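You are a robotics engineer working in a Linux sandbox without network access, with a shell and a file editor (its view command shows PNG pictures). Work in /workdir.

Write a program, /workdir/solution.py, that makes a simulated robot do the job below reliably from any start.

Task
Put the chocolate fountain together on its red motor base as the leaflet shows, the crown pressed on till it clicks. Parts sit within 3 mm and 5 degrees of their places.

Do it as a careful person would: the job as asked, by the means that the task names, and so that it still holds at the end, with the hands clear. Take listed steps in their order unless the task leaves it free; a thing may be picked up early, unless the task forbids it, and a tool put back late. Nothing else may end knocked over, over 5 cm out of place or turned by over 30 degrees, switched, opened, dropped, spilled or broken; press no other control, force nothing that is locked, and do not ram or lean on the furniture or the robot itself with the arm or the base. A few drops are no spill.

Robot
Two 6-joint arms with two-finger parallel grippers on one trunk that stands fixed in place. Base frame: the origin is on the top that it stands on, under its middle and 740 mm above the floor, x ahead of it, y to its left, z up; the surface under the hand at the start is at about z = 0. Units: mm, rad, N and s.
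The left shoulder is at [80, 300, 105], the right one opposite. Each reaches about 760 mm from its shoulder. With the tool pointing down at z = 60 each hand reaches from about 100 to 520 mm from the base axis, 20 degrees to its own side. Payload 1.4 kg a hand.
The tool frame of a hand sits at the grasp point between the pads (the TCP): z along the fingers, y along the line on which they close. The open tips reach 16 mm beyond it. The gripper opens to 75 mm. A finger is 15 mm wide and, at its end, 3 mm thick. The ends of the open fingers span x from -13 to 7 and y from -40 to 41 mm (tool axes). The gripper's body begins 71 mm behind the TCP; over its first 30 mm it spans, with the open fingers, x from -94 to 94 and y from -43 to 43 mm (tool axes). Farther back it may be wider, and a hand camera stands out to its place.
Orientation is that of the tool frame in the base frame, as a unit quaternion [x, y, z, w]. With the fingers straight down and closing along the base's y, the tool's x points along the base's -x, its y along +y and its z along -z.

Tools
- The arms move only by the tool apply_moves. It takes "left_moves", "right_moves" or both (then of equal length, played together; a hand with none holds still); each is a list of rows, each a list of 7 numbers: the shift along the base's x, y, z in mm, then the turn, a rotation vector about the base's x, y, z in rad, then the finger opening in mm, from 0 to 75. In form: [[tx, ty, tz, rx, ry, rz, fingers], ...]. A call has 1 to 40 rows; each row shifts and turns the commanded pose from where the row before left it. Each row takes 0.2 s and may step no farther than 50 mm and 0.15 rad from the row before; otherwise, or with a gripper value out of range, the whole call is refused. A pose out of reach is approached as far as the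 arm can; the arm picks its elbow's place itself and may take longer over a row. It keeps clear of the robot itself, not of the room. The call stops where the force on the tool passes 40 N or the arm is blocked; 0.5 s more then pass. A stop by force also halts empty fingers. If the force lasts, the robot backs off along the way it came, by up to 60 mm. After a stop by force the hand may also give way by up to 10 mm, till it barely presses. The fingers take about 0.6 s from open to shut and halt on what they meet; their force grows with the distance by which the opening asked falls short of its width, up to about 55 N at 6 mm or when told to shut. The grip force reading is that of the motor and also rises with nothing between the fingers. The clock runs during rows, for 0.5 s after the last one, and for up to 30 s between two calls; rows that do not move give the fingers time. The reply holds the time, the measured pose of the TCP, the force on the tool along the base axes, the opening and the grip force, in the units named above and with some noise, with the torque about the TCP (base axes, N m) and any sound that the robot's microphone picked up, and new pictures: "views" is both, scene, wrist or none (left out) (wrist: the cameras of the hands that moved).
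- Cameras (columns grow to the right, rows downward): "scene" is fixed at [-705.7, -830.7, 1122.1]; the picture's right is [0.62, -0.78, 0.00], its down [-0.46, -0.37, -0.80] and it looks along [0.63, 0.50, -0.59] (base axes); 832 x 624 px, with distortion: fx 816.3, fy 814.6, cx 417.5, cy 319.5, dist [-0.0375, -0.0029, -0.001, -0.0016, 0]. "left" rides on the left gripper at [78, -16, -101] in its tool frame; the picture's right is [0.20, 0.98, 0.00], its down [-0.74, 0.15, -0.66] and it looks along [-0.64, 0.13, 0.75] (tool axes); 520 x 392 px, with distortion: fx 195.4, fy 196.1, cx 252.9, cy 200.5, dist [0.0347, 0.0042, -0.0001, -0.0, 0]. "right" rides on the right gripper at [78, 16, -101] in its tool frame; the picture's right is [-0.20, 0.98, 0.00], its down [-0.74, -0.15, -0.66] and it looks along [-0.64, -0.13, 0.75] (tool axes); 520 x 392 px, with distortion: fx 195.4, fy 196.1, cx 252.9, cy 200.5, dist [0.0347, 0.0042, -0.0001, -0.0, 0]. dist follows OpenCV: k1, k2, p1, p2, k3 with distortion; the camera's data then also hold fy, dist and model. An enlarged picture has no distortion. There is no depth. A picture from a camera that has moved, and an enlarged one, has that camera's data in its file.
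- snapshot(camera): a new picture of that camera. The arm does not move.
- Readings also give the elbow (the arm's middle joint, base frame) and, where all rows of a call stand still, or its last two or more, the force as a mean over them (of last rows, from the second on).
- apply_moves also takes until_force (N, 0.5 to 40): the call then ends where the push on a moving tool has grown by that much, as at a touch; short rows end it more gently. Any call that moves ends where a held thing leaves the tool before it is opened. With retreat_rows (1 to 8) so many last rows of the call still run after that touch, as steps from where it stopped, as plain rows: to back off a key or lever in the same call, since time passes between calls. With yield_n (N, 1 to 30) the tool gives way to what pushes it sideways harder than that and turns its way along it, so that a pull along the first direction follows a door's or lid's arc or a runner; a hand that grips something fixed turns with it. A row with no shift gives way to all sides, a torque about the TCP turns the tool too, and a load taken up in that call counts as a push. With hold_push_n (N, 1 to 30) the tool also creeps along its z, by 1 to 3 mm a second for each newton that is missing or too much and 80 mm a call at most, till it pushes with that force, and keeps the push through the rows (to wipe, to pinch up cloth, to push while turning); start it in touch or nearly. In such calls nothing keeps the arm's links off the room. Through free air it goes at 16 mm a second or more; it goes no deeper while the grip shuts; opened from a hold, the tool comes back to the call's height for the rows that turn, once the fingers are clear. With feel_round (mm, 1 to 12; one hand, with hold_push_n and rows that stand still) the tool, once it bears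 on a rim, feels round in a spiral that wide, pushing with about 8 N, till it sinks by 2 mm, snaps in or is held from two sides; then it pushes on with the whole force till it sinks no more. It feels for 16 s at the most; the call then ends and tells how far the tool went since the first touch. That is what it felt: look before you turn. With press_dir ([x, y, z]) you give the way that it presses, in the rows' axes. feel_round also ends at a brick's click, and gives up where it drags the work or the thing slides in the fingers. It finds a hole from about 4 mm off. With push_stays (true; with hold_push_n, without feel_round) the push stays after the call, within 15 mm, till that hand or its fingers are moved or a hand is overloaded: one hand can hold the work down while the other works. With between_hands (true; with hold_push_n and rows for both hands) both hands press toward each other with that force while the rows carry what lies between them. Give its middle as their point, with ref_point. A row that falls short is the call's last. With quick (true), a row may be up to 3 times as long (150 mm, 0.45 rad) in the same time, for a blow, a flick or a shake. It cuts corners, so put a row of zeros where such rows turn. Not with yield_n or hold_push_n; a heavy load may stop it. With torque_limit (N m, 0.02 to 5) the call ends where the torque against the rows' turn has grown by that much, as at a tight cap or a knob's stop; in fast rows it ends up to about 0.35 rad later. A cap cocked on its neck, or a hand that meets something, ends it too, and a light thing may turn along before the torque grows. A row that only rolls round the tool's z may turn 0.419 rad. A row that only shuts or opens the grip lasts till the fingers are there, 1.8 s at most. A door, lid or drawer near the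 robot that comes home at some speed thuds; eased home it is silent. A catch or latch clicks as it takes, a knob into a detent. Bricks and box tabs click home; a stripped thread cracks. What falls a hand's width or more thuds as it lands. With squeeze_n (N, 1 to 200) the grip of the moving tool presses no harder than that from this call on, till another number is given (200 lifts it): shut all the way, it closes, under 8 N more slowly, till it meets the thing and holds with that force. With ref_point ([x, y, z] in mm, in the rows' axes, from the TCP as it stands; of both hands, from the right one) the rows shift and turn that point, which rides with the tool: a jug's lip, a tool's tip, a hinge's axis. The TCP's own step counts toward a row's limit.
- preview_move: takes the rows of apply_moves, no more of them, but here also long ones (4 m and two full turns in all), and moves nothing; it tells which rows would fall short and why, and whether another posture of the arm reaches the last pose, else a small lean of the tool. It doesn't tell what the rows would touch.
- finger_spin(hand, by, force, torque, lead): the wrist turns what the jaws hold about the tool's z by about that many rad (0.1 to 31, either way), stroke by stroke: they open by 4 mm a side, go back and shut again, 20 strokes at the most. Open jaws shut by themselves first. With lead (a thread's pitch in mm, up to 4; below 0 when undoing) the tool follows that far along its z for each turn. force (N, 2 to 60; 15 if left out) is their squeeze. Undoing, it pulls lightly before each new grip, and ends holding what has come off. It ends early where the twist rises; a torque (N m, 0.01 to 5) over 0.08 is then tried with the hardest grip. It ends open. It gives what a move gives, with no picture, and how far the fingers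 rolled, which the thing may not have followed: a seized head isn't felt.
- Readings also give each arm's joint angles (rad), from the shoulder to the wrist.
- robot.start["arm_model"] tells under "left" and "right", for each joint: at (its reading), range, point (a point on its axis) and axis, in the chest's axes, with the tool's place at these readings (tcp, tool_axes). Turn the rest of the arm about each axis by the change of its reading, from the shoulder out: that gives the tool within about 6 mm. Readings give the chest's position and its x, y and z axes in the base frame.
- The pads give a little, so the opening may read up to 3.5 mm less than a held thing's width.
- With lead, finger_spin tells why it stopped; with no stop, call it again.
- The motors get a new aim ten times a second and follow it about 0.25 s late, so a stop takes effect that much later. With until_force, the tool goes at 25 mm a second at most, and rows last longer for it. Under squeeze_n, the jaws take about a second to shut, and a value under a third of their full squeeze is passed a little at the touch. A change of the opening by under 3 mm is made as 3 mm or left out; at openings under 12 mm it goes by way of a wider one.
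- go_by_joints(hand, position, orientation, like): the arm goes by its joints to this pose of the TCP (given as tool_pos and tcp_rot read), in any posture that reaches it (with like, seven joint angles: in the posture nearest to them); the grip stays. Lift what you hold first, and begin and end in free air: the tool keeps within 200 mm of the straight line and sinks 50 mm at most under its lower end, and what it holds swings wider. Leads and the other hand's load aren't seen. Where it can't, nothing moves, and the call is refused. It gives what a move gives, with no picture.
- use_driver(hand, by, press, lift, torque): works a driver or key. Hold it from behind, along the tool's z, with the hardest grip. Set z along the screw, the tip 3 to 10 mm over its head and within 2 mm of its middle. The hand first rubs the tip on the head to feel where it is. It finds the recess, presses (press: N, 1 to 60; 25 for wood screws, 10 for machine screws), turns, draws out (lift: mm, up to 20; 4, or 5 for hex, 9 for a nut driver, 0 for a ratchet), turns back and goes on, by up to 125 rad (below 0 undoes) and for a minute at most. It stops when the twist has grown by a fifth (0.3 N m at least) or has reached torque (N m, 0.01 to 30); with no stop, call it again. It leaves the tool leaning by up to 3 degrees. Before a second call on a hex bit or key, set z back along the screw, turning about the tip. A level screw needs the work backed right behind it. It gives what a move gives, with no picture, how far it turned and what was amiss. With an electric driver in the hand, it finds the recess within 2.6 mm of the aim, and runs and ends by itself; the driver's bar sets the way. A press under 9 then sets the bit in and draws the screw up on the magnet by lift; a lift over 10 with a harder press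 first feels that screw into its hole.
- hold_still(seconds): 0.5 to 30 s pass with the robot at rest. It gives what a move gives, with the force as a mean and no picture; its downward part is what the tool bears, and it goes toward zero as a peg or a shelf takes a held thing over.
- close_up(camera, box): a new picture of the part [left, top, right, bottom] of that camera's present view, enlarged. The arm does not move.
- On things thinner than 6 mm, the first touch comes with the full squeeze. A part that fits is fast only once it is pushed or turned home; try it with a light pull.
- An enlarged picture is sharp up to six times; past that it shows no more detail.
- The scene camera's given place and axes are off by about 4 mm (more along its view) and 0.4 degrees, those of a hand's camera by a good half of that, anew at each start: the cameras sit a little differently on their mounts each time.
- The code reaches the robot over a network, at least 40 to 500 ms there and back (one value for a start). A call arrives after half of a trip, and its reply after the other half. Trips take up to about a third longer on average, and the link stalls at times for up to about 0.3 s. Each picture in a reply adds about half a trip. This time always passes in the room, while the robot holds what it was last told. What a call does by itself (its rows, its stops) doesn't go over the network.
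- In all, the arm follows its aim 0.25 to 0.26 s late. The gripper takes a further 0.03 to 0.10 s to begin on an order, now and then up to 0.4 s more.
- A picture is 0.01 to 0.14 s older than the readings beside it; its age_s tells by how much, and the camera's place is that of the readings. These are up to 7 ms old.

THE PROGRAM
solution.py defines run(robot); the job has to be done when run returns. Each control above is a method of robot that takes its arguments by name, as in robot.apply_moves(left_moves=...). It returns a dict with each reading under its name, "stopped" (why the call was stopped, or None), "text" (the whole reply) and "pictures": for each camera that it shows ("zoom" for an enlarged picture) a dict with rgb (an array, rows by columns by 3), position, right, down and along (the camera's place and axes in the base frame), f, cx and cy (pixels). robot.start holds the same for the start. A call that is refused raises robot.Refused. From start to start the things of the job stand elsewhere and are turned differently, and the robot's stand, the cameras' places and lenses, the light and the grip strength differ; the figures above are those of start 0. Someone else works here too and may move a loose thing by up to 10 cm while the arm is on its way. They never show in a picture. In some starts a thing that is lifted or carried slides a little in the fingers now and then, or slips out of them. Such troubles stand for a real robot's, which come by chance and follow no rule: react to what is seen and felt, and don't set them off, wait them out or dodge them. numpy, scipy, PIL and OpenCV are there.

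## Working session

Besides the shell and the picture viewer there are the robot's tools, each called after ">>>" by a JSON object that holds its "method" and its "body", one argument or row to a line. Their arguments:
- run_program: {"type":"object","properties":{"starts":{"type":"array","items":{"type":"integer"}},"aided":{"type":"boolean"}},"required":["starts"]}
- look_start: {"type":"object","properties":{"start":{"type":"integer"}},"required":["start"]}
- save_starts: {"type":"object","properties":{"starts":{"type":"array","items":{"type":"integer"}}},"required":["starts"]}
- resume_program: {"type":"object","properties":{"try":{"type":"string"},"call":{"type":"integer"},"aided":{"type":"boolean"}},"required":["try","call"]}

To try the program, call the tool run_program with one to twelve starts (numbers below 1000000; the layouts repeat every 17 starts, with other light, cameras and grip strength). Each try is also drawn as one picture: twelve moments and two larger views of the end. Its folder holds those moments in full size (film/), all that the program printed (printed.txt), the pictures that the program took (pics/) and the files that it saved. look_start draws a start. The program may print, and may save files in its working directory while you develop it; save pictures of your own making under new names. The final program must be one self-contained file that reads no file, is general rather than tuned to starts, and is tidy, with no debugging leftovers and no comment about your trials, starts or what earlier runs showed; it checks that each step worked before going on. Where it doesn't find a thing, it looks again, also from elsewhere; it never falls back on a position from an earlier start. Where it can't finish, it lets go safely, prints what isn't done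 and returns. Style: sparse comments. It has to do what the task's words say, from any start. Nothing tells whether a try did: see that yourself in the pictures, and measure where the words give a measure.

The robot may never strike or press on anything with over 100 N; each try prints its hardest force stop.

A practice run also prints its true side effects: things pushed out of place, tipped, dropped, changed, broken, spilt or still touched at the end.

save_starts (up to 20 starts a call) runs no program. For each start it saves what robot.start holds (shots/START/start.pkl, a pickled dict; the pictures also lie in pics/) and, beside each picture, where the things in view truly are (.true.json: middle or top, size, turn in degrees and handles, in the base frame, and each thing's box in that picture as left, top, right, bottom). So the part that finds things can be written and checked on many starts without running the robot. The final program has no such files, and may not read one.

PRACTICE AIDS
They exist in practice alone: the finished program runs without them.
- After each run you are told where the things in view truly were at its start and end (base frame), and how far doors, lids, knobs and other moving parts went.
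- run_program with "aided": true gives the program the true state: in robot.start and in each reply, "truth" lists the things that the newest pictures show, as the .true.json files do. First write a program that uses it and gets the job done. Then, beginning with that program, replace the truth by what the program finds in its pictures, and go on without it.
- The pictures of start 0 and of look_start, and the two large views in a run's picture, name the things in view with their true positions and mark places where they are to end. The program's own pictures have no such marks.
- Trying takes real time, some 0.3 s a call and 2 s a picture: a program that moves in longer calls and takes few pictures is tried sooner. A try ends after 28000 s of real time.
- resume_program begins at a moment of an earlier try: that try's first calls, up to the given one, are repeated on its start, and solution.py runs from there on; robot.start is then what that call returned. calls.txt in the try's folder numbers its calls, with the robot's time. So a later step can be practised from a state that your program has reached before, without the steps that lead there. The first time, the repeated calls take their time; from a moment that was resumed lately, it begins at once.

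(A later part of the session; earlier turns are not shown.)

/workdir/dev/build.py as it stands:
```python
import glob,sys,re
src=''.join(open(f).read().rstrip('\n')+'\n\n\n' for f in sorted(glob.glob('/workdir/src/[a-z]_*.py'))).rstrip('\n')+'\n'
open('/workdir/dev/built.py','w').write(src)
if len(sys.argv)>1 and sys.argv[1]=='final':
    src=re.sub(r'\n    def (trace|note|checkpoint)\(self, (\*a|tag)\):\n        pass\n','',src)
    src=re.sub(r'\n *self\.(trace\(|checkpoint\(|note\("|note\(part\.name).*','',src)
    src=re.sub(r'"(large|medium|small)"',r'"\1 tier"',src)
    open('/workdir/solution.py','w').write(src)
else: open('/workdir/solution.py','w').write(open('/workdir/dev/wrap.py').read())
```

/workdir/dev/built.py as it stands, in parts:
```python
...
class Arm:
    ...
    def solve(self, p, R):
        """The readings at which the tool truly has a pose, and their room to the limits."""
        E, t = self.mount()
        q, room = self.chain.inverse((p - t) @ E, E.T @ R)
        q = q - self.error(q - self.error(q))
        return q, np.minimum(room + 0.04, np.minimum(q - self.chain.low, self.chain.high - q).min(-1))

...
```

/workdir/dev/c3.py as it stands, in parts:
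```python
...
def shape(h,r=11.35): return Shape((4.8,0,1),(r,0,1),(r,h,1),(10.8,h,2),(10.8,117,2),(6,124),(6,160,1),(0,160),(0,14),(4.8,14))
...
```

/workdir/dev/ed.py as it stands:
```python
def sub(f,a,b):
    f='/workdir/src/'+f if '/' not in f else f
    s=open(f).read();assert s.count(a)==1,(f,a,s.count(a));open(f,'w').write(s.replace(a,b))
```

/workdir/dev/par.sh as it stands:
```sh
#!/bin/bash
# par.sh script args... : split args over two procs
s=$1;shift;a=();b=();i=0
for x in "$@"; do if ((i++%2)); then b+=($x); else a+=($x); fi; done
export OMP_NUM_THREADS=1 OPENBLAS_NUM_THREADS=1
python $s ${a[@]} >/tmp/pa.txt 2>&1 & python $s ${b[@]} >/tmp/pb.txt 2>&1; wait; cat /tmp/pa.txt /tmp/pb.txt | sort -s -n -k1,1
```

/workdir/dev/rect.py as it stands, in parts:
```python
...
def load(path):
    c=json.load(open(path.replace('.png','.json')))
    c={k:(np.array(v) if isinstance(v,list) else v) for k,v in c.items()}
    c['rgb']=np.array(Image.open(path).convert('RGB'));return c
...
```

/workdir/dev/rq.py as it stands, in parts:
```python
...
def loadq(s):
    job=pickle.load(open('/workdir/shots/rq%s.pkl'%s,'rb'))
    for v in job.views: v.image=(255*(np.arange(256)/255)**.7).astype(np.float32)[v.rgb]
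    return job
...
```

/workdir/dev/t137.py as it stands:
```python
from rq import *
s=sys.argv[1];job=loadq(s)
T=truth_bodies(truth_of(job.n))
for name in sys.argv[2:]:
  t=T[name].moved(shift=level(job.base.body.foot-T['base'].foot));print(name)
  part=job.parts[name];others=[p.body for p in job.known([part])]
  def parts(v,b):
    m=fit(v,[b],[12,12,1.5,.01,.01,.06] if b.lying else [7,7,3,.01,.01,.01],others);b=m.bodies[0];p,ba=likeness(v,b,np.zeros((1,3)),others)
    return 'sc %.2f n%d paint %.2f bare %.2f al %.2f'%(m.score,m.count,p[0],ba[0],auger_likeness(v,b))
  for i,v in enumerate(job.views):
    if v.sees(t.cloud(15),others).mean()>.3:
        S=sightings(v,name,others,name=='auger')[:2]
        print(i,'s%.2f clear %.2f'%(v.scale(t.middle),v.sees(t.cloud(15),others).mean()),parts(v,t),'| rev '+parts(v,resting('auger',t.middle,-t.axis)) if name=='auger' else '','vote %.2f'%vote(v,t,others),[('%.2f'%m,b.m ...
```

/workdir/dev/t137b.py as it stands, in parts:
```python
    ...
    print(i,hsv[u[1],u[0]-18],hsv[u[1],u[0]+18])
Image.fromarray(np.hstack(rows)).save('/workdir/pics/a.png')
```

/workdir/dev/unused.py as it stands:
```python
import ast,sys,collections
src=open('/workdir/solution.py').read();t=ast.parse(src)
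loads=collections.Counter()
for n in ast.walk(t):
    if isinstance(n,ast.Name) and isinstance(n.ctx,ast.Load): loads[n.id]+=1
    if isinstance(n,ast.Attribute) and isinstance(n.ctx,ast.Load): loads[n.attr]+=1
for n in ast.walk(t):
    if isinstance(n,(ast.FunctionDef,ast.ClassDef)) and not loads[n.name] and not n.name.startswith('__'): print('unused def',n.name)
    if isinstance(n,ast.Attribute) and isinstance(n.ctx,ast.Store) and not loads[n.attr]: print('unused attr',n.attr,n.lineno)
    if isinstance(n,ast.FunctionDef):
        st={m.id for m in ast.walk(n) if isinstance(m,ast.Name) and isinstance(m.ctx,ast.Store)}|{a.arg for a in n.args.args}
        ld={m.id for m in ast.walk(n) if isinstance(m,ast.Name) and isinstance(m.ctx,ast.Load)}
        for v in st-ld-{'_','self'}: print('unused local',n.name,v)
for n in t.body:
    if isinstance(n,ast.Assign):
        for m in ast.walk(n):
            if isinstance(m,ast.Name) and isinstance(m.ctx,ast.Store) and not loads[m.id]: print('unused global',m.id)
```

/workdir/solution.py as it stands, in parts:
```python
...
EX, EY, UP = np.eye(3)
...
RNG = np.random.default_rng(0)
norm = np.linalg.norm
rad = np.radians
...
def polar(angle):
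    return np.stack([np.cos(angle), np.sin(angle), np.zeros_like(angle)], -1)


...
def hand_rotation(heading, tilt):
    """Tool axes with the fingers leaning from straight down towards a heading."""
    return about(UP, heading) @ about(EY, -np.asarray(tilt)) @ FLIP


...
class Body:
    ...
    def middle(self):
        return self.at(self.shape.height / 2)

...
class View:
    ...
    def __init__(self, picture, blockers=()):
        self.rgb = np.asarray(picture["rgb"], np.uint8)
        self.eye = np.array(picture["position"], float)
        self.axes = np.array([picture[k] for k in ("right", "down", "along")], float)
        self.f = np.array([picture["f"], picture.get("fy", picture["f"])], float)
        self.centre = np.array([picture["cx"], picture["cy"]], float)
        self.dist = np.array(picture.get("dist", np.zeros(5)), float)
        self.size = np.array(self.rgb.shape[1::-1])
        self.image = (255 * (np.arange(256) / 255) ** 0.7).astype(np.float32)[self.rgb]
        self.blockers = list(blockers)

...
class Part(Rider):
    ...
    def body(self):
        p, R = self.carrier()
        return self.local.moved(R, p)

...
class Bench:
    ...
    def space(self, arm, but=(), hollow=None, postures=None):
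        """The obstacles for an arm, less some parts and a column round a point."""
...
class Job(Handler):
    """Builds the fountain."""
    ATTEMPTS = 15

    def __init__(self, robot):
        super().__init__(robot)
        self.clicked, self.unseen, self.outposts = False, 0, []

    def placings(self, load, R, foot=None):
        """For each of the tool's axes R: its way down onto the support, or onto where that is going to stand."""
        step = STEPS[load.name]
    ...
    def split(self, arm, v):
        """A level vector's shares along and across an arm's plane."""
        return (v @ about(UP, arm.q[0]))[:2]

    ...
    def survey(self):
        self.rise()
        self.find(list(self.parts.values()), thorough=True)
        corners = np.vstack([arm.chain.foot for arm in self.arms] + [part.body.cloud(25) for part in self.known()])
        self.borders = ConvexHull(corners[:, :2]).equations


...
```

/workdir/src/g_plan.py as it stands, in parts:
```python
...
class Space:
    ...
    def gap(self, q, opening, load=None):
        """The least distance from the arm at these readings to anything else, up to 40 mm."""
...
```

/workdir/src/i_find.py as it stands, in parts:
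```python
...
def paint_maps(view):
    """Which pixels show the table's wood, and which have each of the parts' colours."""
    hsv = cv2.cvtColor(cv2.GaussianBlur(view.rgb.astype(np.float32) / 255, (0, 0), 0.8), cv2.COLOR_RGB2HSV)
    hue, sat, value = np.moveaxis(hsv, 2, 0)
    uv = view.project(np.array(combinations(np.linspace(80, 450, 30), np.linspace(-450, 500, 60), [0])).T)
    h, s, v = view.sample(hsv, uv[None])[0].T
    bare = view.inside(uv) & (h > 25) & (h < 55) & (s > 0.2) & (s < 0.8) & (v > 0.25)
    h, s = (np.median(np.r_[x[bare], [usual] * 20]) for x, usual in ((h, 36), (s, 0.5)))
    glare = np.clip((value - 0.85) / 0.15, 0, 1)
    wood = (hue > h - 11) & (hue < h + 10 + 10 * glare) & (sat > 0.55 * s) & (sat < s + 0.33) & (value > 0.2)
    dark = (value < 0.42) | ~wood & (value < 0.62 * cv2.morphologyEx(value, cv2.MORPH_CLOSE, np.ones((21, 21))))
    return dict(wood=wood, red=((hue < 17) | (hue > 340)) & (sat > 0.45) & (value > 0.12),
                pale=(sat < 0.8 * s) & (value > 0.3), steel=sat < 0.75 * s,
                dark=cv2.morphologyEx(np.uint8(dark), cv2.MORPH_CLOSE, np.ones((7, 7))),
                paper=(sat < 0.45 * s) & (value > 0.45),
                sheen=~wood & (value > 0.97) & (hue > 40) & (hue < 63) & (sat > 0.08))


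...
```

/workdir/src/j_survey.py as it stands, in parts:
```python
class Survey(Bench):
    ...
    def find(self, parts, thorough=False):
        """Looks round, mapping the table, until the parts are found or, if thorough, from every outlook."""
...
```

```bash
cd /workdir/dev; for s in 127 132 136; do python t137.py $s auger | cut -c1-135; done
```

```text
auger
0 s0.70 clear 1.00 sc 0.58 n120 paint 1.00 bare 0.94 al 0.42 | rev sc 0.44 n102 paint 1.00 bare 0.83 al 0.34 vote -0.12 [('0.35', [347.
2 s0.70 clear 1.00 sc 0.69 n120 paint 0.90 bare 1.00 al 1.15 | rev sc 0.52 n100 paint 1.00 bare 1.00 al 0.74 vote 0.34 [('0.79', [449.0
3 s0.58 clear 1.00 sc 0.60 n88 paint 0.87 bare 1.00 al 1.15 | rev sc 0.38 n101 paint 0.77 bare 1.00 al 0.58 vote 0.24 [('0.70', [451.0,
4 s0.56 clear 1.00 sc 0.50 n80 paint 0.93 bare 1.00 al 0.50 | rev sc 0.51 n105 paint 1.00 bare 1.00 al 0.80 vote -0.12 [('0.43', [443.0
5 s0.26 clear 0.63 sc 0.77 n27 paint 1.00 bare 0.83 al 0.39 | rev sc 0.73 n24 paint 1.00 bare 0.92 al 0.23 vote 0.00 [('0.31', [454.0, 
6 s0.70 clear 1.00 sc 0.56 n120 paint 1.00 bare 1.00 al 0.69 | rev sc 0.48 n100 paint 1.00 bare 0.89 al 0.34 vote -0.06 [('0.39', [449.
7 s0.40 clear 0.47 sc 0.84 n27 paint 1.00 bare 0.89 al 1.07 | rev sc 0.70 n24 paint 0.67 bare 0.80 al 0.46 vote 0.00 [('0.50', [451.0, 
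9 s0.70 clear 1.00 sc 0.58 n120 paint 1.00 bare 0.94 al 0.69 | rev sc 0.46 n100 paint 1.00 bare 0.83 al 0.92 vote -0.05 [('0.40', [448.
11 s0.70 clear 1.00 sc 0.67 n120 paint 0.93 bare 1.00 al 1.15 | rev sc 0.49 n100 paint 0.80 bare 1.00 al 0.37 vote 0.32 [('0.77', [449.
12 s0.64 clear 0.62 sc 0.55 n60 paint 0.84 bare 1.00 al 0.33 | rev sc 0.45 n85 paint 0.61 bare 0.92 al 0.28 vote -0.03 [('0.18', [450.0
13 s0.47 clear 0.78 sc 0.50 n55 paint 0.83 bare 1.00 al 0.32 | rev sc 0.43 n78 paint 0.61 bare 1.00 al 0.15 vote -0.08 [('0.17', [451.0
14 s0.61 clear 1.00 sc 0.53 n90 paint 0.90 bare 1.00 al 1.07 | rev sc 0.45 n106 paint 0.97 bare 1.00 al 0.37 vote 0.12 [('0.56', [450.0
17 s0.70 clear 1.00 sc 0.56 n120 paint 1.00 bare 1.00 al 0.92 | rev sc 0.45 n100 paint 1.00 bare 0.89 al 0.34 vote 0.07 [('0.51', [449.
auger
0 s0.82 clear 0.83 sc 0.50 n103 paint 0.68 bare 0.94 al 0.37 | rev sc 0.48 n100 paint 0.68 bare 0.93 al 0.32 vote -0.10 [('0.45', [343.
1 s0.60 clear 1.00 sc 0.57 n84 paint 0.87 bare 1.00 al 0.96 | rev sc 0.50 n84 paint 0.87 bare 1.00 al 0.74 vote 0.10 [('0.45', [386.0, 
2 s0.83 clear 0.78 sc 0.63 n104 paint 0.86 bare 1.00 al 0.50 | rev sc 0.61 n67 paint 0.90 bare 1.00 al 0.24 vote -0.08 [('0.31', [391.0
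3 s0.58 clear 1.00 sc 0.62 n103 paint 0.90 bare 1.00 al 1.15 | rev sc 0.56 n88 paint 0.80 bare 1.00 al 0.71 vote 0.26 [('0.71', [390.0,
5 s0.40 clear 1.00 sc 0.84 n68 paint 0.90 bare 1.00 al 1.15 | rev sc 0.60 n78 paint 0.73 bare 1.00 al 0.74 vote 0.52 [('0.96', [391.0, 
6 s0.83 clear 0.74 sc 0.54 n85 paint 0.89 bare 1.00 al 0.34 | rev sc 0.52 n93 paint 0.69 bare 0.93 al 0.35 vote -0.07 [('0.19', [385.0,
7 s0.52 clear 1.00 sc 0.81 n80 paint 1.00 bare 0.67 al 1.15 | rev sc 0.53 n92 paint 0.97 bare 0.72 al 0.71 vote 0.48 [('0.93', [391.0, 
9 s0.83 clear 0.74 sc 0.54 n85 paint 0.89 bare 1.00 al 0.34 | rev sc 0.54 n83 paint 0.87 bare 1.00 al 0.28 vote -0.07 [('0.19', [391.0,
10 s0.66 clear 0.64 sc 0.58 n58 paint 0.85 bare 0.83 al 0.33 | rev sc 0.64 n68 paint 0.71 bare 1.00 al 0.28 vote -0.04 [('0.20', [383.0
11 s0.83 clear 1.00 sc 0.68 n137 paint 0.90 bare 1.00 al 1.15 | rev sc 0.56 n122 paint 0.93 bare 1.00 al 0.74 vote 0.33 [('0.77', [391.
12 s0.49 clear 1.00 sc 0.58 n94 paint 0.87 bare 0.94 al 1.15 | rev sc 0.53 n74 paint 0.53 bare 1.00 al 0.71 vote 0.17 [('0.65', [387.0,
13 s0.65 clear 1.00 sc 0.58 n111 paint 0.90 bare 1.00 al 1.15 | rev sc 0.51 n98 paint 0.93 bare 1.00 al 0.77 vote 0.21 [('0.65', [392.0
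16 s0.41 clear 0.59 sc 0.82 n40 paint 0.94 bare 0.75 al 0.34 | rev sc 0.52 n57 paint 0.71 bare 0.91 al 0.27 vote -0.03 [('0.23', [391.0
17 s0.83 clear 0.74 sc 0.55 n88 paint 0.84 bare 1.00 al 0.34 | rev sc 0.51 n85 paint 0.87 bare 1.00 al 0.34 vote -0.07 [('0.19', [391.0
18 s0.39 clear 0.31 sc 0.83 n27 paint 0.53 bare 0.78 al 0.34 | rev sc 0.53 n44 paint 0.60 bare 0.78 al 0.08 vote 0.00 [('0.13', [408.0,
auger
0 s0.51 clear 0.50 sc 0.88 n36 paint 0.94 bare 1.00 al 0.50 | rev sc 0.62 n29 paint 0.47 bare 0.78 al 0.19 vote 0.00 [('0.45', [328.0, 
2 s0.51 clear 0.51 sc 0.89 n36 paint 0.94 bare 1.00 al 0.15 | rev sc 0.68 n27 paint 0.40 bare 0.67 al 0.08 vote -0.00 [('0.32', [717.0,
3 s0.52 clear 1.00 sc 0.71 n72 paint 0.97 bare 1.00 al 0.92 | rev sc 0.50 n72 paint 0.87 bare 1.00 al 0.92 vote 0.18 [('0.17', [591.0, 
4 s0.62 clear 1.00 sc 0.70 n92 paint 0.93 bare 1.00 al 1.15 | rev sc 0.51 n84 paint 0.93 bare 1.00 al 0.74 vote 0.35 [('0.80', [479.0, 
5 s0.29 clear 0.74 sc 0.68 n32 paint 0.82 bare 0.77 al 0.22 | rev sc 0.69 n28 paint 0.83 bare 0.85 al 0.11 vote 0.00 [('0.27', [475.0, 
7 s0.40 clear 0.66 sc 0.85 n39 paint 1.00 bare 0.77 al 0.34 | rev sc 0.66 n32 paint 0.93 bare 0.75 al 0.23 vote -0.05 [('0.26', [478.0,
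9 s0.51 clear 0.55 sc 0.86 n38 paint 0.94 bare 0.90 al 0.66 | rev sc 0.56 n35 paint 0.73 bare 1.00 al 0.40 vote 0.01 [('0.66', [474.0, 
11 s0.51 clear 0.55 sc 0.87 n38 paint 0.94 bare 0.90 al 0.66 | rev sc 0.58 n35 paint 0.73 bare 1.00 al 0.31 vote 0.01 [('0.49', [471.0,
12 s0.52 clear 1.00 sc 0.69 n72 paint 0.90 bare 0.83 al 1.15 | rev sc 0.49 n72 paint 0.70 bare 0.94 al 0.74 vote 0.35 [('0.77', [477.0,
13 s0.47 clear 0.78 sc 0.59 n53 paint 1.00 bare 1.00 al 0.88 | rev sc 0.57 n46 paint 1.00 bare 1.00 al 0.74 vote 0.07 [('0.39', [263.0,
14 s0.79 clear 0.47 sc 0.76 n78 paint 0.87 bare 0.89 al 0.26 | rev sc 0.64 n44 paint 0.53 bare 0.78 al 0.09 vote 0.00 [('0.12', [-43.0,
```

```bash
cd /workdir/dev; time FALSE=1 ./par.sh taug.py 114 115 $(seq 121 144)
```

```text
Still running in the background as job /tmp/bash_jobs.1000/a2c35bee0735 (pid 7123).
```

```bash
cd /workdir/dev; grep -n -B1 -A19 "def outlooks" ../src/j_survey.py
```

```text
37-
38:    def outlooks(self, yaws, stance):
39-        """Yields views of the table, from the fixed camera and from each hand as it turns."""
40-        out, z, tilt = np.array([stance, (200, 290, 0.65), (200, 360, 0.95)]).T
41-        for arm in self.arms:
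42-            self.park(arm)
43-        yield self.overview()
44-        for arm in self.arms:
45-            for yaw in np.sign(arm.chain.foot[1]) * rad(yaws):
46-                P, R = arm.chain.foot + np.outer(out, polar(yaw)) + np.outer(z, UP), hand_rotation(yaw, tilt)
47-                for i in np.flatnonzero(self.space(arm).merit(P[:, None], R[:, None], arm.width) > 0.1)[:1]:
48-                    with contextlib.suppress(Trouble):
49-                        self.travel(arm, arm.solve(P[i], R[i])[0])
50-                    yield arm.camera, self.picture(arm.camera)
51-                    if abs(yaw) == rad(abs(yaws[0])):
52-                        yield self.overview()
53-            self.park(arm)
54-
55-    def review(self, camera, view):
56-        """Measures the known parts in a view, and with them the camera; tells whether any was found."""
57-        parts = [p for p in self.known() if p.on not in self.arms and view.sees(p.body.cloud(25)).mean() > 0.3]
```

```bash
cat /tmp/bash_jobs.1000/a2c35bee0735/stdout
```

```text
114 true 1.74 (neg 1 of 8) rev -0.57 hits 7 false -0.22 single 0.15
115 true 1.60 (neg 7 of 14) rev -0.81 hits 6 false -0.80 single 0.00
121 true 1.41 (neg 3 of 10) rev -0.43 hits 4 false -0.20 single 0.04
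122 true 2.33 (neg 0 of 8) rev -0.68 hits 7 false -0.23 single 0.06
123 true 1.45 (neg 5 of 11) rev -0.48 hits 8 false -0.48 single 0.00
124 true 1.47 (neg 3 of 10) rev -0.51 hits 9 false -0.59 single 0.00
125 true 1.13 (neg 2 of 12) rev -0.66 hits 11 false -0.54 single 0.00
126 true 1.67 (neg 3 of 14) rev -0.62 hits 12 false -0.68 single 0.00
127 true 0.46 (neg 6 of 11) rev -0.56 hits 7 false -0.36 single 0.02
128 true 1.73 (neg 5 of 11) rev -0.49 hits 8 false -0.56 single 0.00
129 true 1.45 (neg 3 of 10) rev -0.57 hits 6 false -0.49 single 0.00
130 true 1.04 (neg 1 of 6) rev -0.31 hits 6 false -0.30 single 0.00
131 true 1.71 (neg 1 of 11) rev -0.60 hits 8 false -9.00 single -9.00
132 true 2.01 (neg 7 of 14) rev -0.58 hits 5 false -0.48 single 0.00
133 true 1.33 (neg 1 of 10) rev -0.47 hits 5 false -0.24 single 0.22
134 true 1.58 (neg 1 of 12) rev -0.70 hits 12 false -0.59 single 0.01
135 true 1.40 (neg 2 of 7) rev -0.79 hits 7 false -0.44 single 0.00
136 true 0.90 (neg 3 of 9) rev -0.30 hits 3 false -0.44 single 0.07
137 true 1.30 (neg 2 of 9) rev -0.43 hits 5 false -0.04 single 0.03
138 true 1.43 (neg 0 of 10) rev -0.42 hits 8 false -0.34 single 0.00
139 true 2.79 (neg 0 of 8) rev -0.64 hits 8 false -0.02 single 0.02
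140 true 1.44 (neg 3 of 10) rev -0.27 hits 7 false -0.28 single 0.11
141 true 1.95 (neg 0 of 12) rev -0.54 hits 9 false -0.32 single 0.00
142 true 1.53 (neg 2 of 12) rev -0.42 hits 14 false -0.35 single 0.05
143 true 2.35 (neg 2 of 14) rev -0.69 hits 10 false -0.35 single 0.06
144 true 1.06 (neg 2 of 11) rev -0.52 hits 12 false 0.04 single 0.04
```

```bash
cd /workdir/dev; python - <<'EOF'
from ed import sub
sub('j_survey.py','''        """Yields views of the table, from the fixed camera and from each hand as it turns."""
        out, z, tilt = np.array([stance, (200, 290, 0.65), (200, 360, 0.95)]).T
''','''        """Yields views of the table, from the fixed camera and from each hand as it turns.
        After repeated setbacks the hands look from new places, where there is room."""
''')
sub('j_survey.py','''            for yaw in np.sign(arm.chain.foot[1]) * rad(yaws):
                P, R = arm.chain.foot + np.outer(out, polar(yaw)) + np.outer(z, UP), hand_rotation(yaw, tilt)
                for i in np.flatnonzero(self.space(arm).merit(P[:, None], R[:, None], arm.width) > 0.1)[:1]:
''','''            for degrees in yaws:
                stray = RNG.uniform([-0.3, 0, 0, -0.2], [0.3, 170, 30, 0.1]) * (self.setbacks > 1)
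                yaw = np.sign(arm.chain.foot[1]) * rad(degrees) + stray[0]
                out, z, tilt = np.array([stance + stray[1:], stance, (200, 290, 0.65), (200, 360, 0.95)]).T
                P, R = arm.chain.foot + np.outer(out, polar(yaw)) + np.outer(z, UP), hand_rotation(yaw, tilt)
                merit = self.space(arm).merit(P[:, None], R[:, None], arm.width)
                for i in np.flatnonzero(merit > [0.6, 0.1, 0.1, 0.1])[:1]:
''')
sub('j_survey.py','''if abs(yaw) == rad(abs(yaws[0])):''','''if degrees == yaws[0]:''')
EOF
cd /workdir; python dev/build.py final && python dev/unused.py; awk 'length>120' solution.py; cp solution.py dev/bak/solution_064.py; diff solution.py dev/bak/solution_062.py
sed -i 's/dark=cv2.morphologyEx(np.uint8(dark), cv2.MORPH_CLOSE, np.ones((7, 7)))/dark=value < 0.42/; s/ATTEMPTS = 15/ATTEMPTS = 6/' solution.py; diff solution.py dev/bak/solution_064.py
```

```text
1101d1100
<     dark = (value < 0.42) | ~wood & (value < 0.62 * cv2.morphologyEx(value, cv2.MORPH_CLOSE, np.ones((21, 21))))
1103,1104c1102
<                 pale=(sat < 0.8 * s) & (value > 0.3), steel=sat < 0.75 * s,
<                 dark=cv2.morphologyEx(np.uint8(dark), cv2.MORPH_CLOSE, np.ones((7, 7))),
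---
>                 pale=(sat < 0.8 * s) & (value > 0.3), steel=sat < 0.75 * s, dark=value < 0.42,
1252,1253c1250,1251
<         """Yields views of the table, from the fixed camera and from each hand as it turns.
<         After repeated setbacks the hands look from new places, where there is room."""
---
>         """Yields views of the table, from the fixed camera and from each hand as it turns."""
>         out, z, tilt = np.array([stance, (200, 290, 0.65), (200, 360, 0.95)]).T
1258,1261c1256
<             for degrees in yaws:
<                 stray = RNG.uniform([-0.3, 0, 0, -0.2], [0.3, 170, 30, 0.1]) * (self.setbacks > 1)
<                 yaw = np.sign(arm.chain.foot[1]) * rad(degrees) + stray[0]
<                 out, z, tilt = np.array([stance + stray[1:], stance, (200, 290, 0.65), (200, 360, 0.95)]).T
---
>             for yaw in np.sign(arm.chain.foot[1]) * rad(yaws):
1263,1264c1258
<                 merit = self.space(arm).merit(P[:, None], R[:, None], arm.width)
<                 for i in np.flatnonzero(merit > [0.6, 0.1, 0.1, 0.1])[:1]:
---
>                 for i in np.flatnonzero(self.space(arm).merit(P[:, None], R[:, None], arm.width) > 0.1)[:1]:
1268c1262
<                     if degrees == yaws[0]:
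---
>                     if abs(yaw) == rad(abs(yaws[0])):
1104c1104
<                 dark=value < 0.42,
---
>                 dark=cv2.morphologyEx(np.uint8(dark), cv2.MORPH_CLOSE, np.ones((7, 7))),
1580c1580
<     ATTEMPTS = 6
---
>     ATTEMPTS = 15
```

>>> {"method": "run_program", "body": {
  "starts": [137],
  "aided": true
}}

```text
start 137: the program ran to its end; ended at 2152 s after 693 calls; force stops 0; side effects: none; picture: runs/065_start137/film.png
truly, at the start (base frame, mm): fountain motor base middle [306.0, 423.0, 51.0], turned -97.0 degrees; fountain basin middle [188.0, 643.0, 19.0], turned 29.0 degrees; fountain tower middle [466.0, 373.0, 77.0], turned 22.0 degrees; large fountain tier middle [359.0, 217.0, 17.0], turned -101.0 degrees; medium fountain tier middle [90.0, 121.0, 17.0], turned -155.0 degrees; small fountain tier middle [338.0, 84.0, 17.0], turned 72.0 degrees; fountain auger middle [387.0, 683.0, 11.0], turned -36.0 degrees; fountain crown middle [464.0, 252.0, 10.0], turned 89.0 degrees; carbon cartridge middle [425.0, -260.0, 45.0], turned -90.0 degrees; blue filter foam middle [425.0, -175.0, 45.0], turned -90.0 degrees; filter case middle [285.0, -340.0, 60.0], turned -90.0 degrees; filter lid middle [425.0, -455.0, 28.0], turned -90.0 degrees; black filter foam middle [425.0, -85.0, 45.0], turned -90.0 degrees; filter grid middle [285.0, -111.0, 50.0], turned -90.0 degrees; aquarium filter leaflet middle [631.0, -340.0, 133.0], turned -90.0 degrees; drip stand middle [285.0, -115.0, 13.0], turned -90.0 degrees
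truly, at the end (base frame, mm): fountain motor base middle [306.0, 423.0, 51.0], turned -97.0 degrees; fountain basin middle [305.0, 423.0, 85.0], turned -23.0 degrees; fountain tower middle [305.0, 424.0, 146.0], turned 54.0 degrees; large fountain tier middle [306.0, 424.0, 130.0], turned -81.0 degrees; medium fountain tier middle [306.0, 423.0, 162.0], turned -96.0 degrees; small fountain tier middle [305.0, 424.0, 192.0], turned 131.0 degrees; fountain auger middle [387.0, 683.0, 11.0], turned -36.0 degrees; fountain crown middle [464.0, 252.0, 10.0], turned 89.0 degrees; filter case middle [285.0, -340.0, 60.0], turned -90.0 degrees; filter lid middle [425.0, -455.0, 28.0], turned -90.0 degrees; carbon cartridge middle [425.0, -260.0, 45.0], turned -90.0 degrees; filter impeller middle [285.0, -159.0, 27.0], turned -90.0 degrees; blue filter foam middle [425.0, -175.0, 45.0], turned -90.0 degrees; filter grid middle [285.0, -111.0, 50.0], turned -90.0 degrees
Trying the auger again, because the auger is nowhere to be seen.
Trying the auger again, because the auger is not where it should be.
Trying the auger again, because the auger is nowhere to be seen.
Trying the auger again, because the auger is nowhere to be seen.
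Trying the auger again, because the auger is nowhere to be seen.
Stopped, because the auger is nowhere to be seen. Not put on: auger, crown.
```

```bash
cd /workdir; cp dev/bak/solution_064.py solution.py; ls runs | tail -4; python - <<'EOF'
import glob,json,cv2,numpy as np
fs=sorted(glob.glob('runs/065_start137/pics/*.json'),key=lambda f:int(f.split('/')[-1].split('_')[0]))
t=np.array([387,683,11.]);T=[]
for f in fs:
    n=int(f.split('/')[-1].split('_')[0]);j=json.load(open(f));e=np.array(j['position']);d=t-e
    c=np.array([j['right'],j['down'],j['along']])@d
    if n<380 or c[2]<=0 or np.linalg.norm(d)>390: continue
    im=cv2.imread(f[:-4]+'png');u=c[:2]/c[2]*j['f']+[j['cx'],j['cy']]
    if not(0<u[0]<im.shape[1] and 0<u[1]<im.shape[0]): continue
    im=cv2.resize(im,(390,294));cv2.putText(im,'%s d%.0f'%(f.split('/')[-1][:-5],np.linalg.norm(d)),(5,288),0,.55,(255,255,0),2);T.append(im)
print(len(T));T=T[:16]
while len(T)%4: T.append(T[0]*0)
cv2.imwrite('pics/a.png',np.vstack([np.hstack(T[i:i+4]) for i in range(0,len(T),4)]))
EOF
```

```text
062_start142
062_start143
062_start144
065_start137
1
```

View /workdir/pics/a.png

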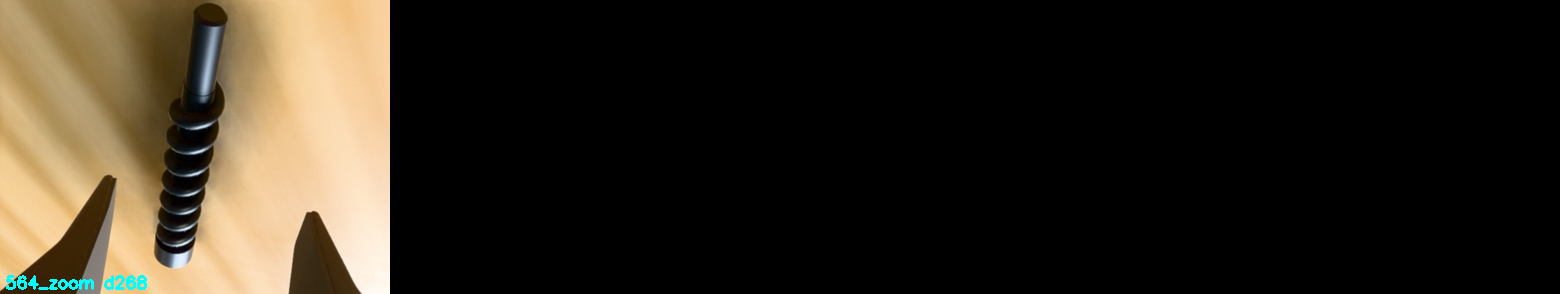

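```bash
cd /workdir; python - <<'EOF'
import glob,json,numpy as np
fs=sorted(glob.glob('runs/065_start137/pics/*left.json'),key=lambda f:int(f.split('/')[-1].split('_')[0]))
t=np.array([387,683,11.])
print(' | '.join('%s %s d%.0f'%(f.split('/')[-1][:3],np.round(j['position']).astype(int).tolist(),np.linalg.norm(t-j['position'])) for f in fs for j in [json.load(open(f))]))
EOF
```

```text
000 [85, 522, 220] d401 | 009 [99, 175, 295] d649 | 014 [175, 245, 294] d563 | 017 [176, 328, 296] d501 | 036 [63, 225, 272] d619 | 040 [120, 232, 271] d585 | 043 [142, 287, 267] d532 | 045 [124, 338, 266] d503 | 048 [94, 360, 268] d506 | 069 [106, 181, 297] d642 | 073 [179, 241, 297] d566 | 075 [182, 332, 295] d496 | 089 [62, 224, 271] d620 | 092 [120, 235, 271] d583 | 094 [142, 287, 267] d531 | 096 [124, 339, 267] d503 | 099 [96, 360, 268] d505 | 472 [110, 184, 298] d639 | 476 [181, 239, 298] d567 | 478 [182, 330, 297] d498 | 491 [64, 225, 271] d618 | 494 [122, 234, 270] d582 | 496 [142, 286, 269] d532 | 498 [124, 336, 269] d506 | 500 [95, 358, 271] d508 | 520 [109, 181, 300] d642 | 523 [180, 239, 296] d567 | 525 [185, 331, 297] d496 | 538 [64, 226, 274] d618 | 542 [120, 235, 273] d584 | 544 [145, 286, 268] d531 | 546 [127, 338, 268] d502 | 548 [97, 358, 270] d506 | 571 [154, 127, 317] d676 | 574 [169, 225, 298] d583 | 577 [183, 329, 298] d500 | 589 [64, 226, 273] d618 | 593 [109, 228, 271] d593 | 595 [140, 267, 269] d548 | 597 [135, 322, 268] d509 | 599 [88, 358, 268] d511 | 617 [116, 184, 301] d637 | 620 [188, 258, 298] d550 | 622 [176, 346, 296] d489 | 635 [69, 224, 273] d616 | 638 [103, 227, 272] d597 | 640 [144, 305, 270] d519 | 642 [128, 338, 269] d502 | 644 [84, 361, 269] d512 | 662 [78, 178, 301] d659 | 665 [164, 219, 298] d589 | 667 [186, 319, 298] d505 | 680 [47, 229, 273] d625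 | 683 [112, 232, 270] d589 | 685 [143, 306, 269] d518 | 687 [135, 329, 269] d505 | 689 [87, 359, 269] d511 | 707 [128, 194, 301] d625 | 710 [160, 215, 299] d595 | 712 [175, 352, 296] d485 | 725 [54, 226, 272] d622 | 728 [162, 175, 265] d611 | 730 [148, 301, 269] d519 | 732 [116, 348, 271] d503 | 734 [101, 356, 271] d506
```

```bash
cd /workdir/dev; python - <<'EOF'
from rq import *
job=loadq(137);arm=job.arms[0];sp=job.space(arm)
for yaw in (0.8,):
  for z in (170,200,240):
    for tilt in (0.1,0.3,0.5,0.7):
        out=np.array([185,240,300,360,420,480.]);P=arm.chain.foot+np.outer(out,polar(yaw))+z*UP;R=hand_rotation(yaw,np.full(6,tilt))
        q,room=arm.solve(P,R)
        print(z,tilt,sp.merit(P[:,None],R[:,None],75),room,sp.gap(q,75).round())
EOF
```

```text
170 0.1 [-9.    0.32 -9.   -9.   -9.   -9.  ] [ 0.04  0.07  0.05 -0.05 -0.38 -0.32] [40. 40. 40. 40. 25. 19.]
170 0.3 [ 0.82  0.99  0.99  0.99  0.58 -9.  ] [ 0.18  0.25  0.27  0.24  0.13 -0.17] [40. 40. 40. 40. 40. 36.]
170 0.5 [0.98 0.99 0.99 0.99 0.99 0.84] [0.33 0.43 0.5  0.52 0.39 0.19] [38. 40. 40. 40. 40. 40.]
170 0.7 [0.98 0.98 0.99 0.99 0.99 0.99] [0.31 0.59 0.73 0.66 0.54 0.4 ] [34. 40. 40. 40. 40. 40.]
200 0.1 [-9. -9. -9. -9. -9. -9.] [-0.07 -0.05 -0.08 -0.21 -0.43 -0.37] [40. 40. 40. 40. 19. 27.]
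200 0.3 [ 0.33  0.6   0.68  0.49 -9.   -9.  ] [ 0.07  0.13  0.15  0.11 -0.05 -0.22] [40. 40. 40. 40. 40. 40.]
200 0.5 [0.98 0.99 0.99 0.99 0.99 0.24] [0.22 0.32 0.38 0.39 0.31 0.05] [40. 40. 40. 40. 40. 40.]
200 0.7 [0.98 0.98 0.99 0.99 0.99 0.99] [0.32 0.51 0.62 0.59 0.48 0.32] [40. 40. 40. 40. 40. 40.]
240 0.1 [-9. -9. -9. -9. -9. -9.] [-0.23 -0.23 -0.28 -0.56 -0.48 -0.42] [40. 40. 40.  7. 13. 20.]
240 0.3 [-9. -9. -9. -9. -9. -9.] [-0.08 -0.03 -0.03 -0.1  -0.35 -0.27] [40. 40. 40. 40. 30. 40.]
240 0.5 [ 0.39  0.77  0.99  0.98  0.59 -9.  ] [ 0.09  0.17  0.22  0.22  0.13 -0.16] [40. 40. 40. 40. 40. 40.]
240 0.7 [0.98 0.98 0.99 0.99 0.99 0.84] [0.25 0.38 0.47 0.49 0.37 0.19] [40. 40. 40. 40. 40. 40.]
```

```bash
cd /workdir/dev; python - <<'EOF'
from ed import sub
sub('j_survey.py','RNG.uniform([-0.3, 0, 0, -0.2], [0.3, 170, 30, 0.1])','RNG.uniform([-0.3, 40, 0, 0.1], [0.3, 220, 10, 0.3])')
EOF
cd /workdir; python dev/build.py final; cp solution.py dev/bak/solution_066.py
cat >> solution.py <<'EOF'


def run(robot):
    job = Job(robot)
    job.survey()
    auger = job.parts["auger"]
    print("first", auger.guess and (auger.body.middle.round(), auger.body.axis.round(2)))
    job.setbacks = 2
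    eyes, review = [], job.review
    job.review = lambda camera, view: (eyes.append(view.eye.round().tolist()), review(camera, view))[1]
    job.find([auger, job.parts["tower"]], thorough=True)
    print("again", auger.guess and (auger.body.middle.round(), auger.body.axis.round(2)), job.parts["tower"].body.middle.round())
    print([e for e in eyes if e[2] < 600])
EOF
```

```text
(no output)
```

>>> {"method": "run_program", "body": {
  "starts": [137,132],
  "aided": true
}}

```text
start 137: the program ran to its end; ended at 620 s after 90 calls; force stops 0; side effects: none; picture: runs/066_start137/film.png
truly, at the start (base frame, mm): fountain motor base middle [306.0, 423.0, 51.0], turned -97.0 degrees; fountain basin middle [188.0, 643.0, 19.0], turned 29.0 degrees; fountain tower middle [466.0, 373.0, 77.0], turned 22.0 degrees; large fountain tier middle [359.0, 217.0, 17.0], turned -101.0 degrees; medium fountain tier middle [90.0, 121.0, 17.0], turned -155.0 degrees; small fountain tier middle [338.0, 84.0, 17.0], turned 72.0 degrees; fountain auger middle [387.0, 683.0, 11.0], turned -36.0 degrees; fountain crown middle [464.0, 252.0, 10.0], turned 89.0 degrees; carbon cartridge middle [425.0, -260.0, 45.0], turned -90.0 degrees; blue filter foam middle [425.0, -175.0, 45.0], turned -90.0 degrees; filter case middle [285.0, -340.0, 60.0], turned -90.0 degrees; filter lid middle [425.0, -455.0, 28.0], turned -90.0 degrees; black filter foam middle [425.0, -85.0, 45.0], turned -90.0 degrees; filter grid middle [285.0, -111.0, 50.0], turned -90.0 degrees; aquarium filter leaflet middle [631.0, -340.0, 133.0], turned -90.0 degrees; drip stand middle [285.0, -115.0, 13.0], turned -90.0 degrees
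truly, at the end (base frame, mm): fountain motor base middle [306.0, 423.0, 51.0], turned -97.0 degrees; fountain basin middle [188.0, 643.0, 19.0], turned 29.0 degrees; fountain tower middle [466.0, 373.0, 77.0], turned 22.0 degrees; large fountain tier middle [359.0, 217.0, 17.0], turned -101.0 degrees; medium fountain tier middle [90.0, 121.0, 17.0], turned -155.0 degrees; small fountain tier middle [338.0, 84.0, 17.0], turned 72.0 degrees; fountain auger middle [387.0, 683.0, 11.0], turned -36.0 degrees; fountain crown middle [464.0, 252.0, 10.0], turned 89.0 degrees; filter case middle [285.0, -340.0, 60.0], turned -90.0 degrees; filter lid middle [425.0, -455.0, 28.0], turned -90.0 degrees; carbon cartridge middle [425.0, -260.0, 45.0], turned -90.0 degrees; filter impeller middle [285.0, -159.0, 27.0], turned -90.0 degrees; blue filter foam middle [425.0, -175.0, 45.0], turned -90.0 degrees; filter grid middle [285.0, -111.0, 50.0], turned -90.0 degrees
first (array([397., 694.,  11.]), array([-0.58, -0.81, -0.  ]))
again (array([397., 694.,  11.]), array([-0.59, -0.81,  0.  ])) [477. 381.  77.]
[[172.0, -7.0, 282.0], [288.0, 249.0, 281.0], [253.0, 397.0, 272.0], [105.0, 27.0, 279.0], [245.0, -137.0, 278.0], [255.0, -364.0, 277.0], [59.0, 133.0, 257.0], [238.0, 110.0, 244.0], [329.0, 299.0, 257.0], [164.0, 404.0, 250.0], [88.0, 413.0, 242.0], [31.0, -225.0, 269.0], [128.0, -196.0, 249.0], [297.0, -261.0, 240.0], [199.0, -460.0, 265.0], [151.0, -461.0, 253.0]]

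start 132: the program ran to its end; ended at 505 s after 88 calls; force stops 0; side effects: none; picture: runs/066_start132/film.png
truly, at the start (base frame, mm): fountain motor base middle [327.0, -187.0, 51.0], turned -89.0 degrees; fountain basin middle [221.0, 128.0, 19.0], turned 169.0 degrees; fountain tower middle [202.0, -37.0, 77.0], turned 54.0 degrees; large fountain tier middle [60.0, -134.0, 17.0], turned -8.0 degrees; medium fountain tier middle [219.0, -345.0, 17.0], turned -177.0 degrees; small fountain tier middle [398.0, -359.0, 17.0], turned -19.0 degrees; fountain auger middle [393.0, 111.0, 11.0], turned -4.0 degrees; fountain crown middle [291.0, -469.0, 10.0], turned -148.0 degrees; black filter foam middle [325.0, -535.0, 45.0], turned -90.0 degrees; chocolate fountain leaflet middle [533.0, -55.0, 133.0], turned -90.0 degrees; filter grid middle [185.0, -516.0, 50.0], turned -90.0 degrees; filter grid middle [185.0, -561.0, 50.0], turned -90.0 degrees; drip stand middle [185.0, -565.0, 13.0], turned -90.0 degrees; filter impeller middle [185.0, -609.0, 27.0], turned -90.0 degrees; carbon cartridge middle [325.0, -710.0, 45.0], turned -90.0 degrees
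truly, at the end (base frame, mm): fountain motor base middle [327.0, -187.0, 51.0], turned -89.0 degrees; fountain basin middle [221.0, 128.0, 19.0], turned 169.0 degrees; fountain tower middle [202.0, -37.0, 77.0], turned 54.0 degrees; large fountain tier middle [60.0, -134.0, 17.0], turned -8.0 degrees; medium fountain tier middle [219.0, -345.0, 17.0], turned -177.0 degrees; small fountain tier middle [398.0, -359.0, 17.0], turned -19.0 degrees; fountain auger middle [393.0, 111.0, 11.0], turned -4.0 degrees; fountain crown middle [291.0, -469.0, 10.0], turned -148.0 degrees; filter grid middle [185.0, -516.0, 50.0], turned -90.0 degrees; black filter foam middle [325.0, -535.0, 45.0], turned -90.0 degrees; filter grid middle [185.0, -561.0, 50.0], turned -90.0 degrees; blue filter foam middle [325.0, -625.0, 45.0], turned -90.0 degrees; drip stand middle [185.0, -565.0, 13.0], turned -90.0 degrees; filter impeller middle [185.0, -609.0, 27.0], turned -90.0 degrees; carbon cartridge middle [325.0, -710.0, 45.0], turned -90.0 degrees
first (array([389., 113.,  11.]), array([-0.07, -1.  , -0.  ]))
again (array([389., 114.,  11.]), array([-0.07, -1.  , -0.  ])) [198. -35.  77.]
[[194.0, 17.0, 277.0], [310.0, 169.0, 274.0], [266.0, 334.0, 263.0], [141.0, -131.0, 284.0], [277.0, -264.0, 265.0], [388.0, -373.0, 277.0], [40.0, 224.0, 267.0], [222.0, 195.0, 245.0], [199.0, 258.0, 247.0], [184.0, 365.0, 249.0], [141.0, 508.0, 263.0], [28.0, -226.0, 270.0], [155.0, -240.0, 256.0], [291.0, -326.0, 257.0], [278.0, -436.0, 248.0], [139.0, -579.0, 266.0]]
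```

```bash
cd /workdir; cp dev/bak/solution_066.py solution.py; tail -5 solution.py
```

```text
        print("The fountain is put together and its crown has clicked.")
    except (Trouble, robot.Refused) as trouble:
        job.give_up()
        left = [name for name in STEPS if job.parts[name] not in job.stack]
        print("Stopped, because %s. Not put on: %s." % (trouble, ", ".join(left) or "nothing"))
```

```bash
cd /workdir; python - <<'EOF'
import glob,cv2,numpy as np
fs=sorted(glob.glob('runs/062_start136/film/*.png'))
cv2.imwrite('pics/a.png',np.hstack([cv2.resize(cv2.imread(f),(640,480)) for f in fs[-2:]]))
EOF
```

```text
(no output)
```

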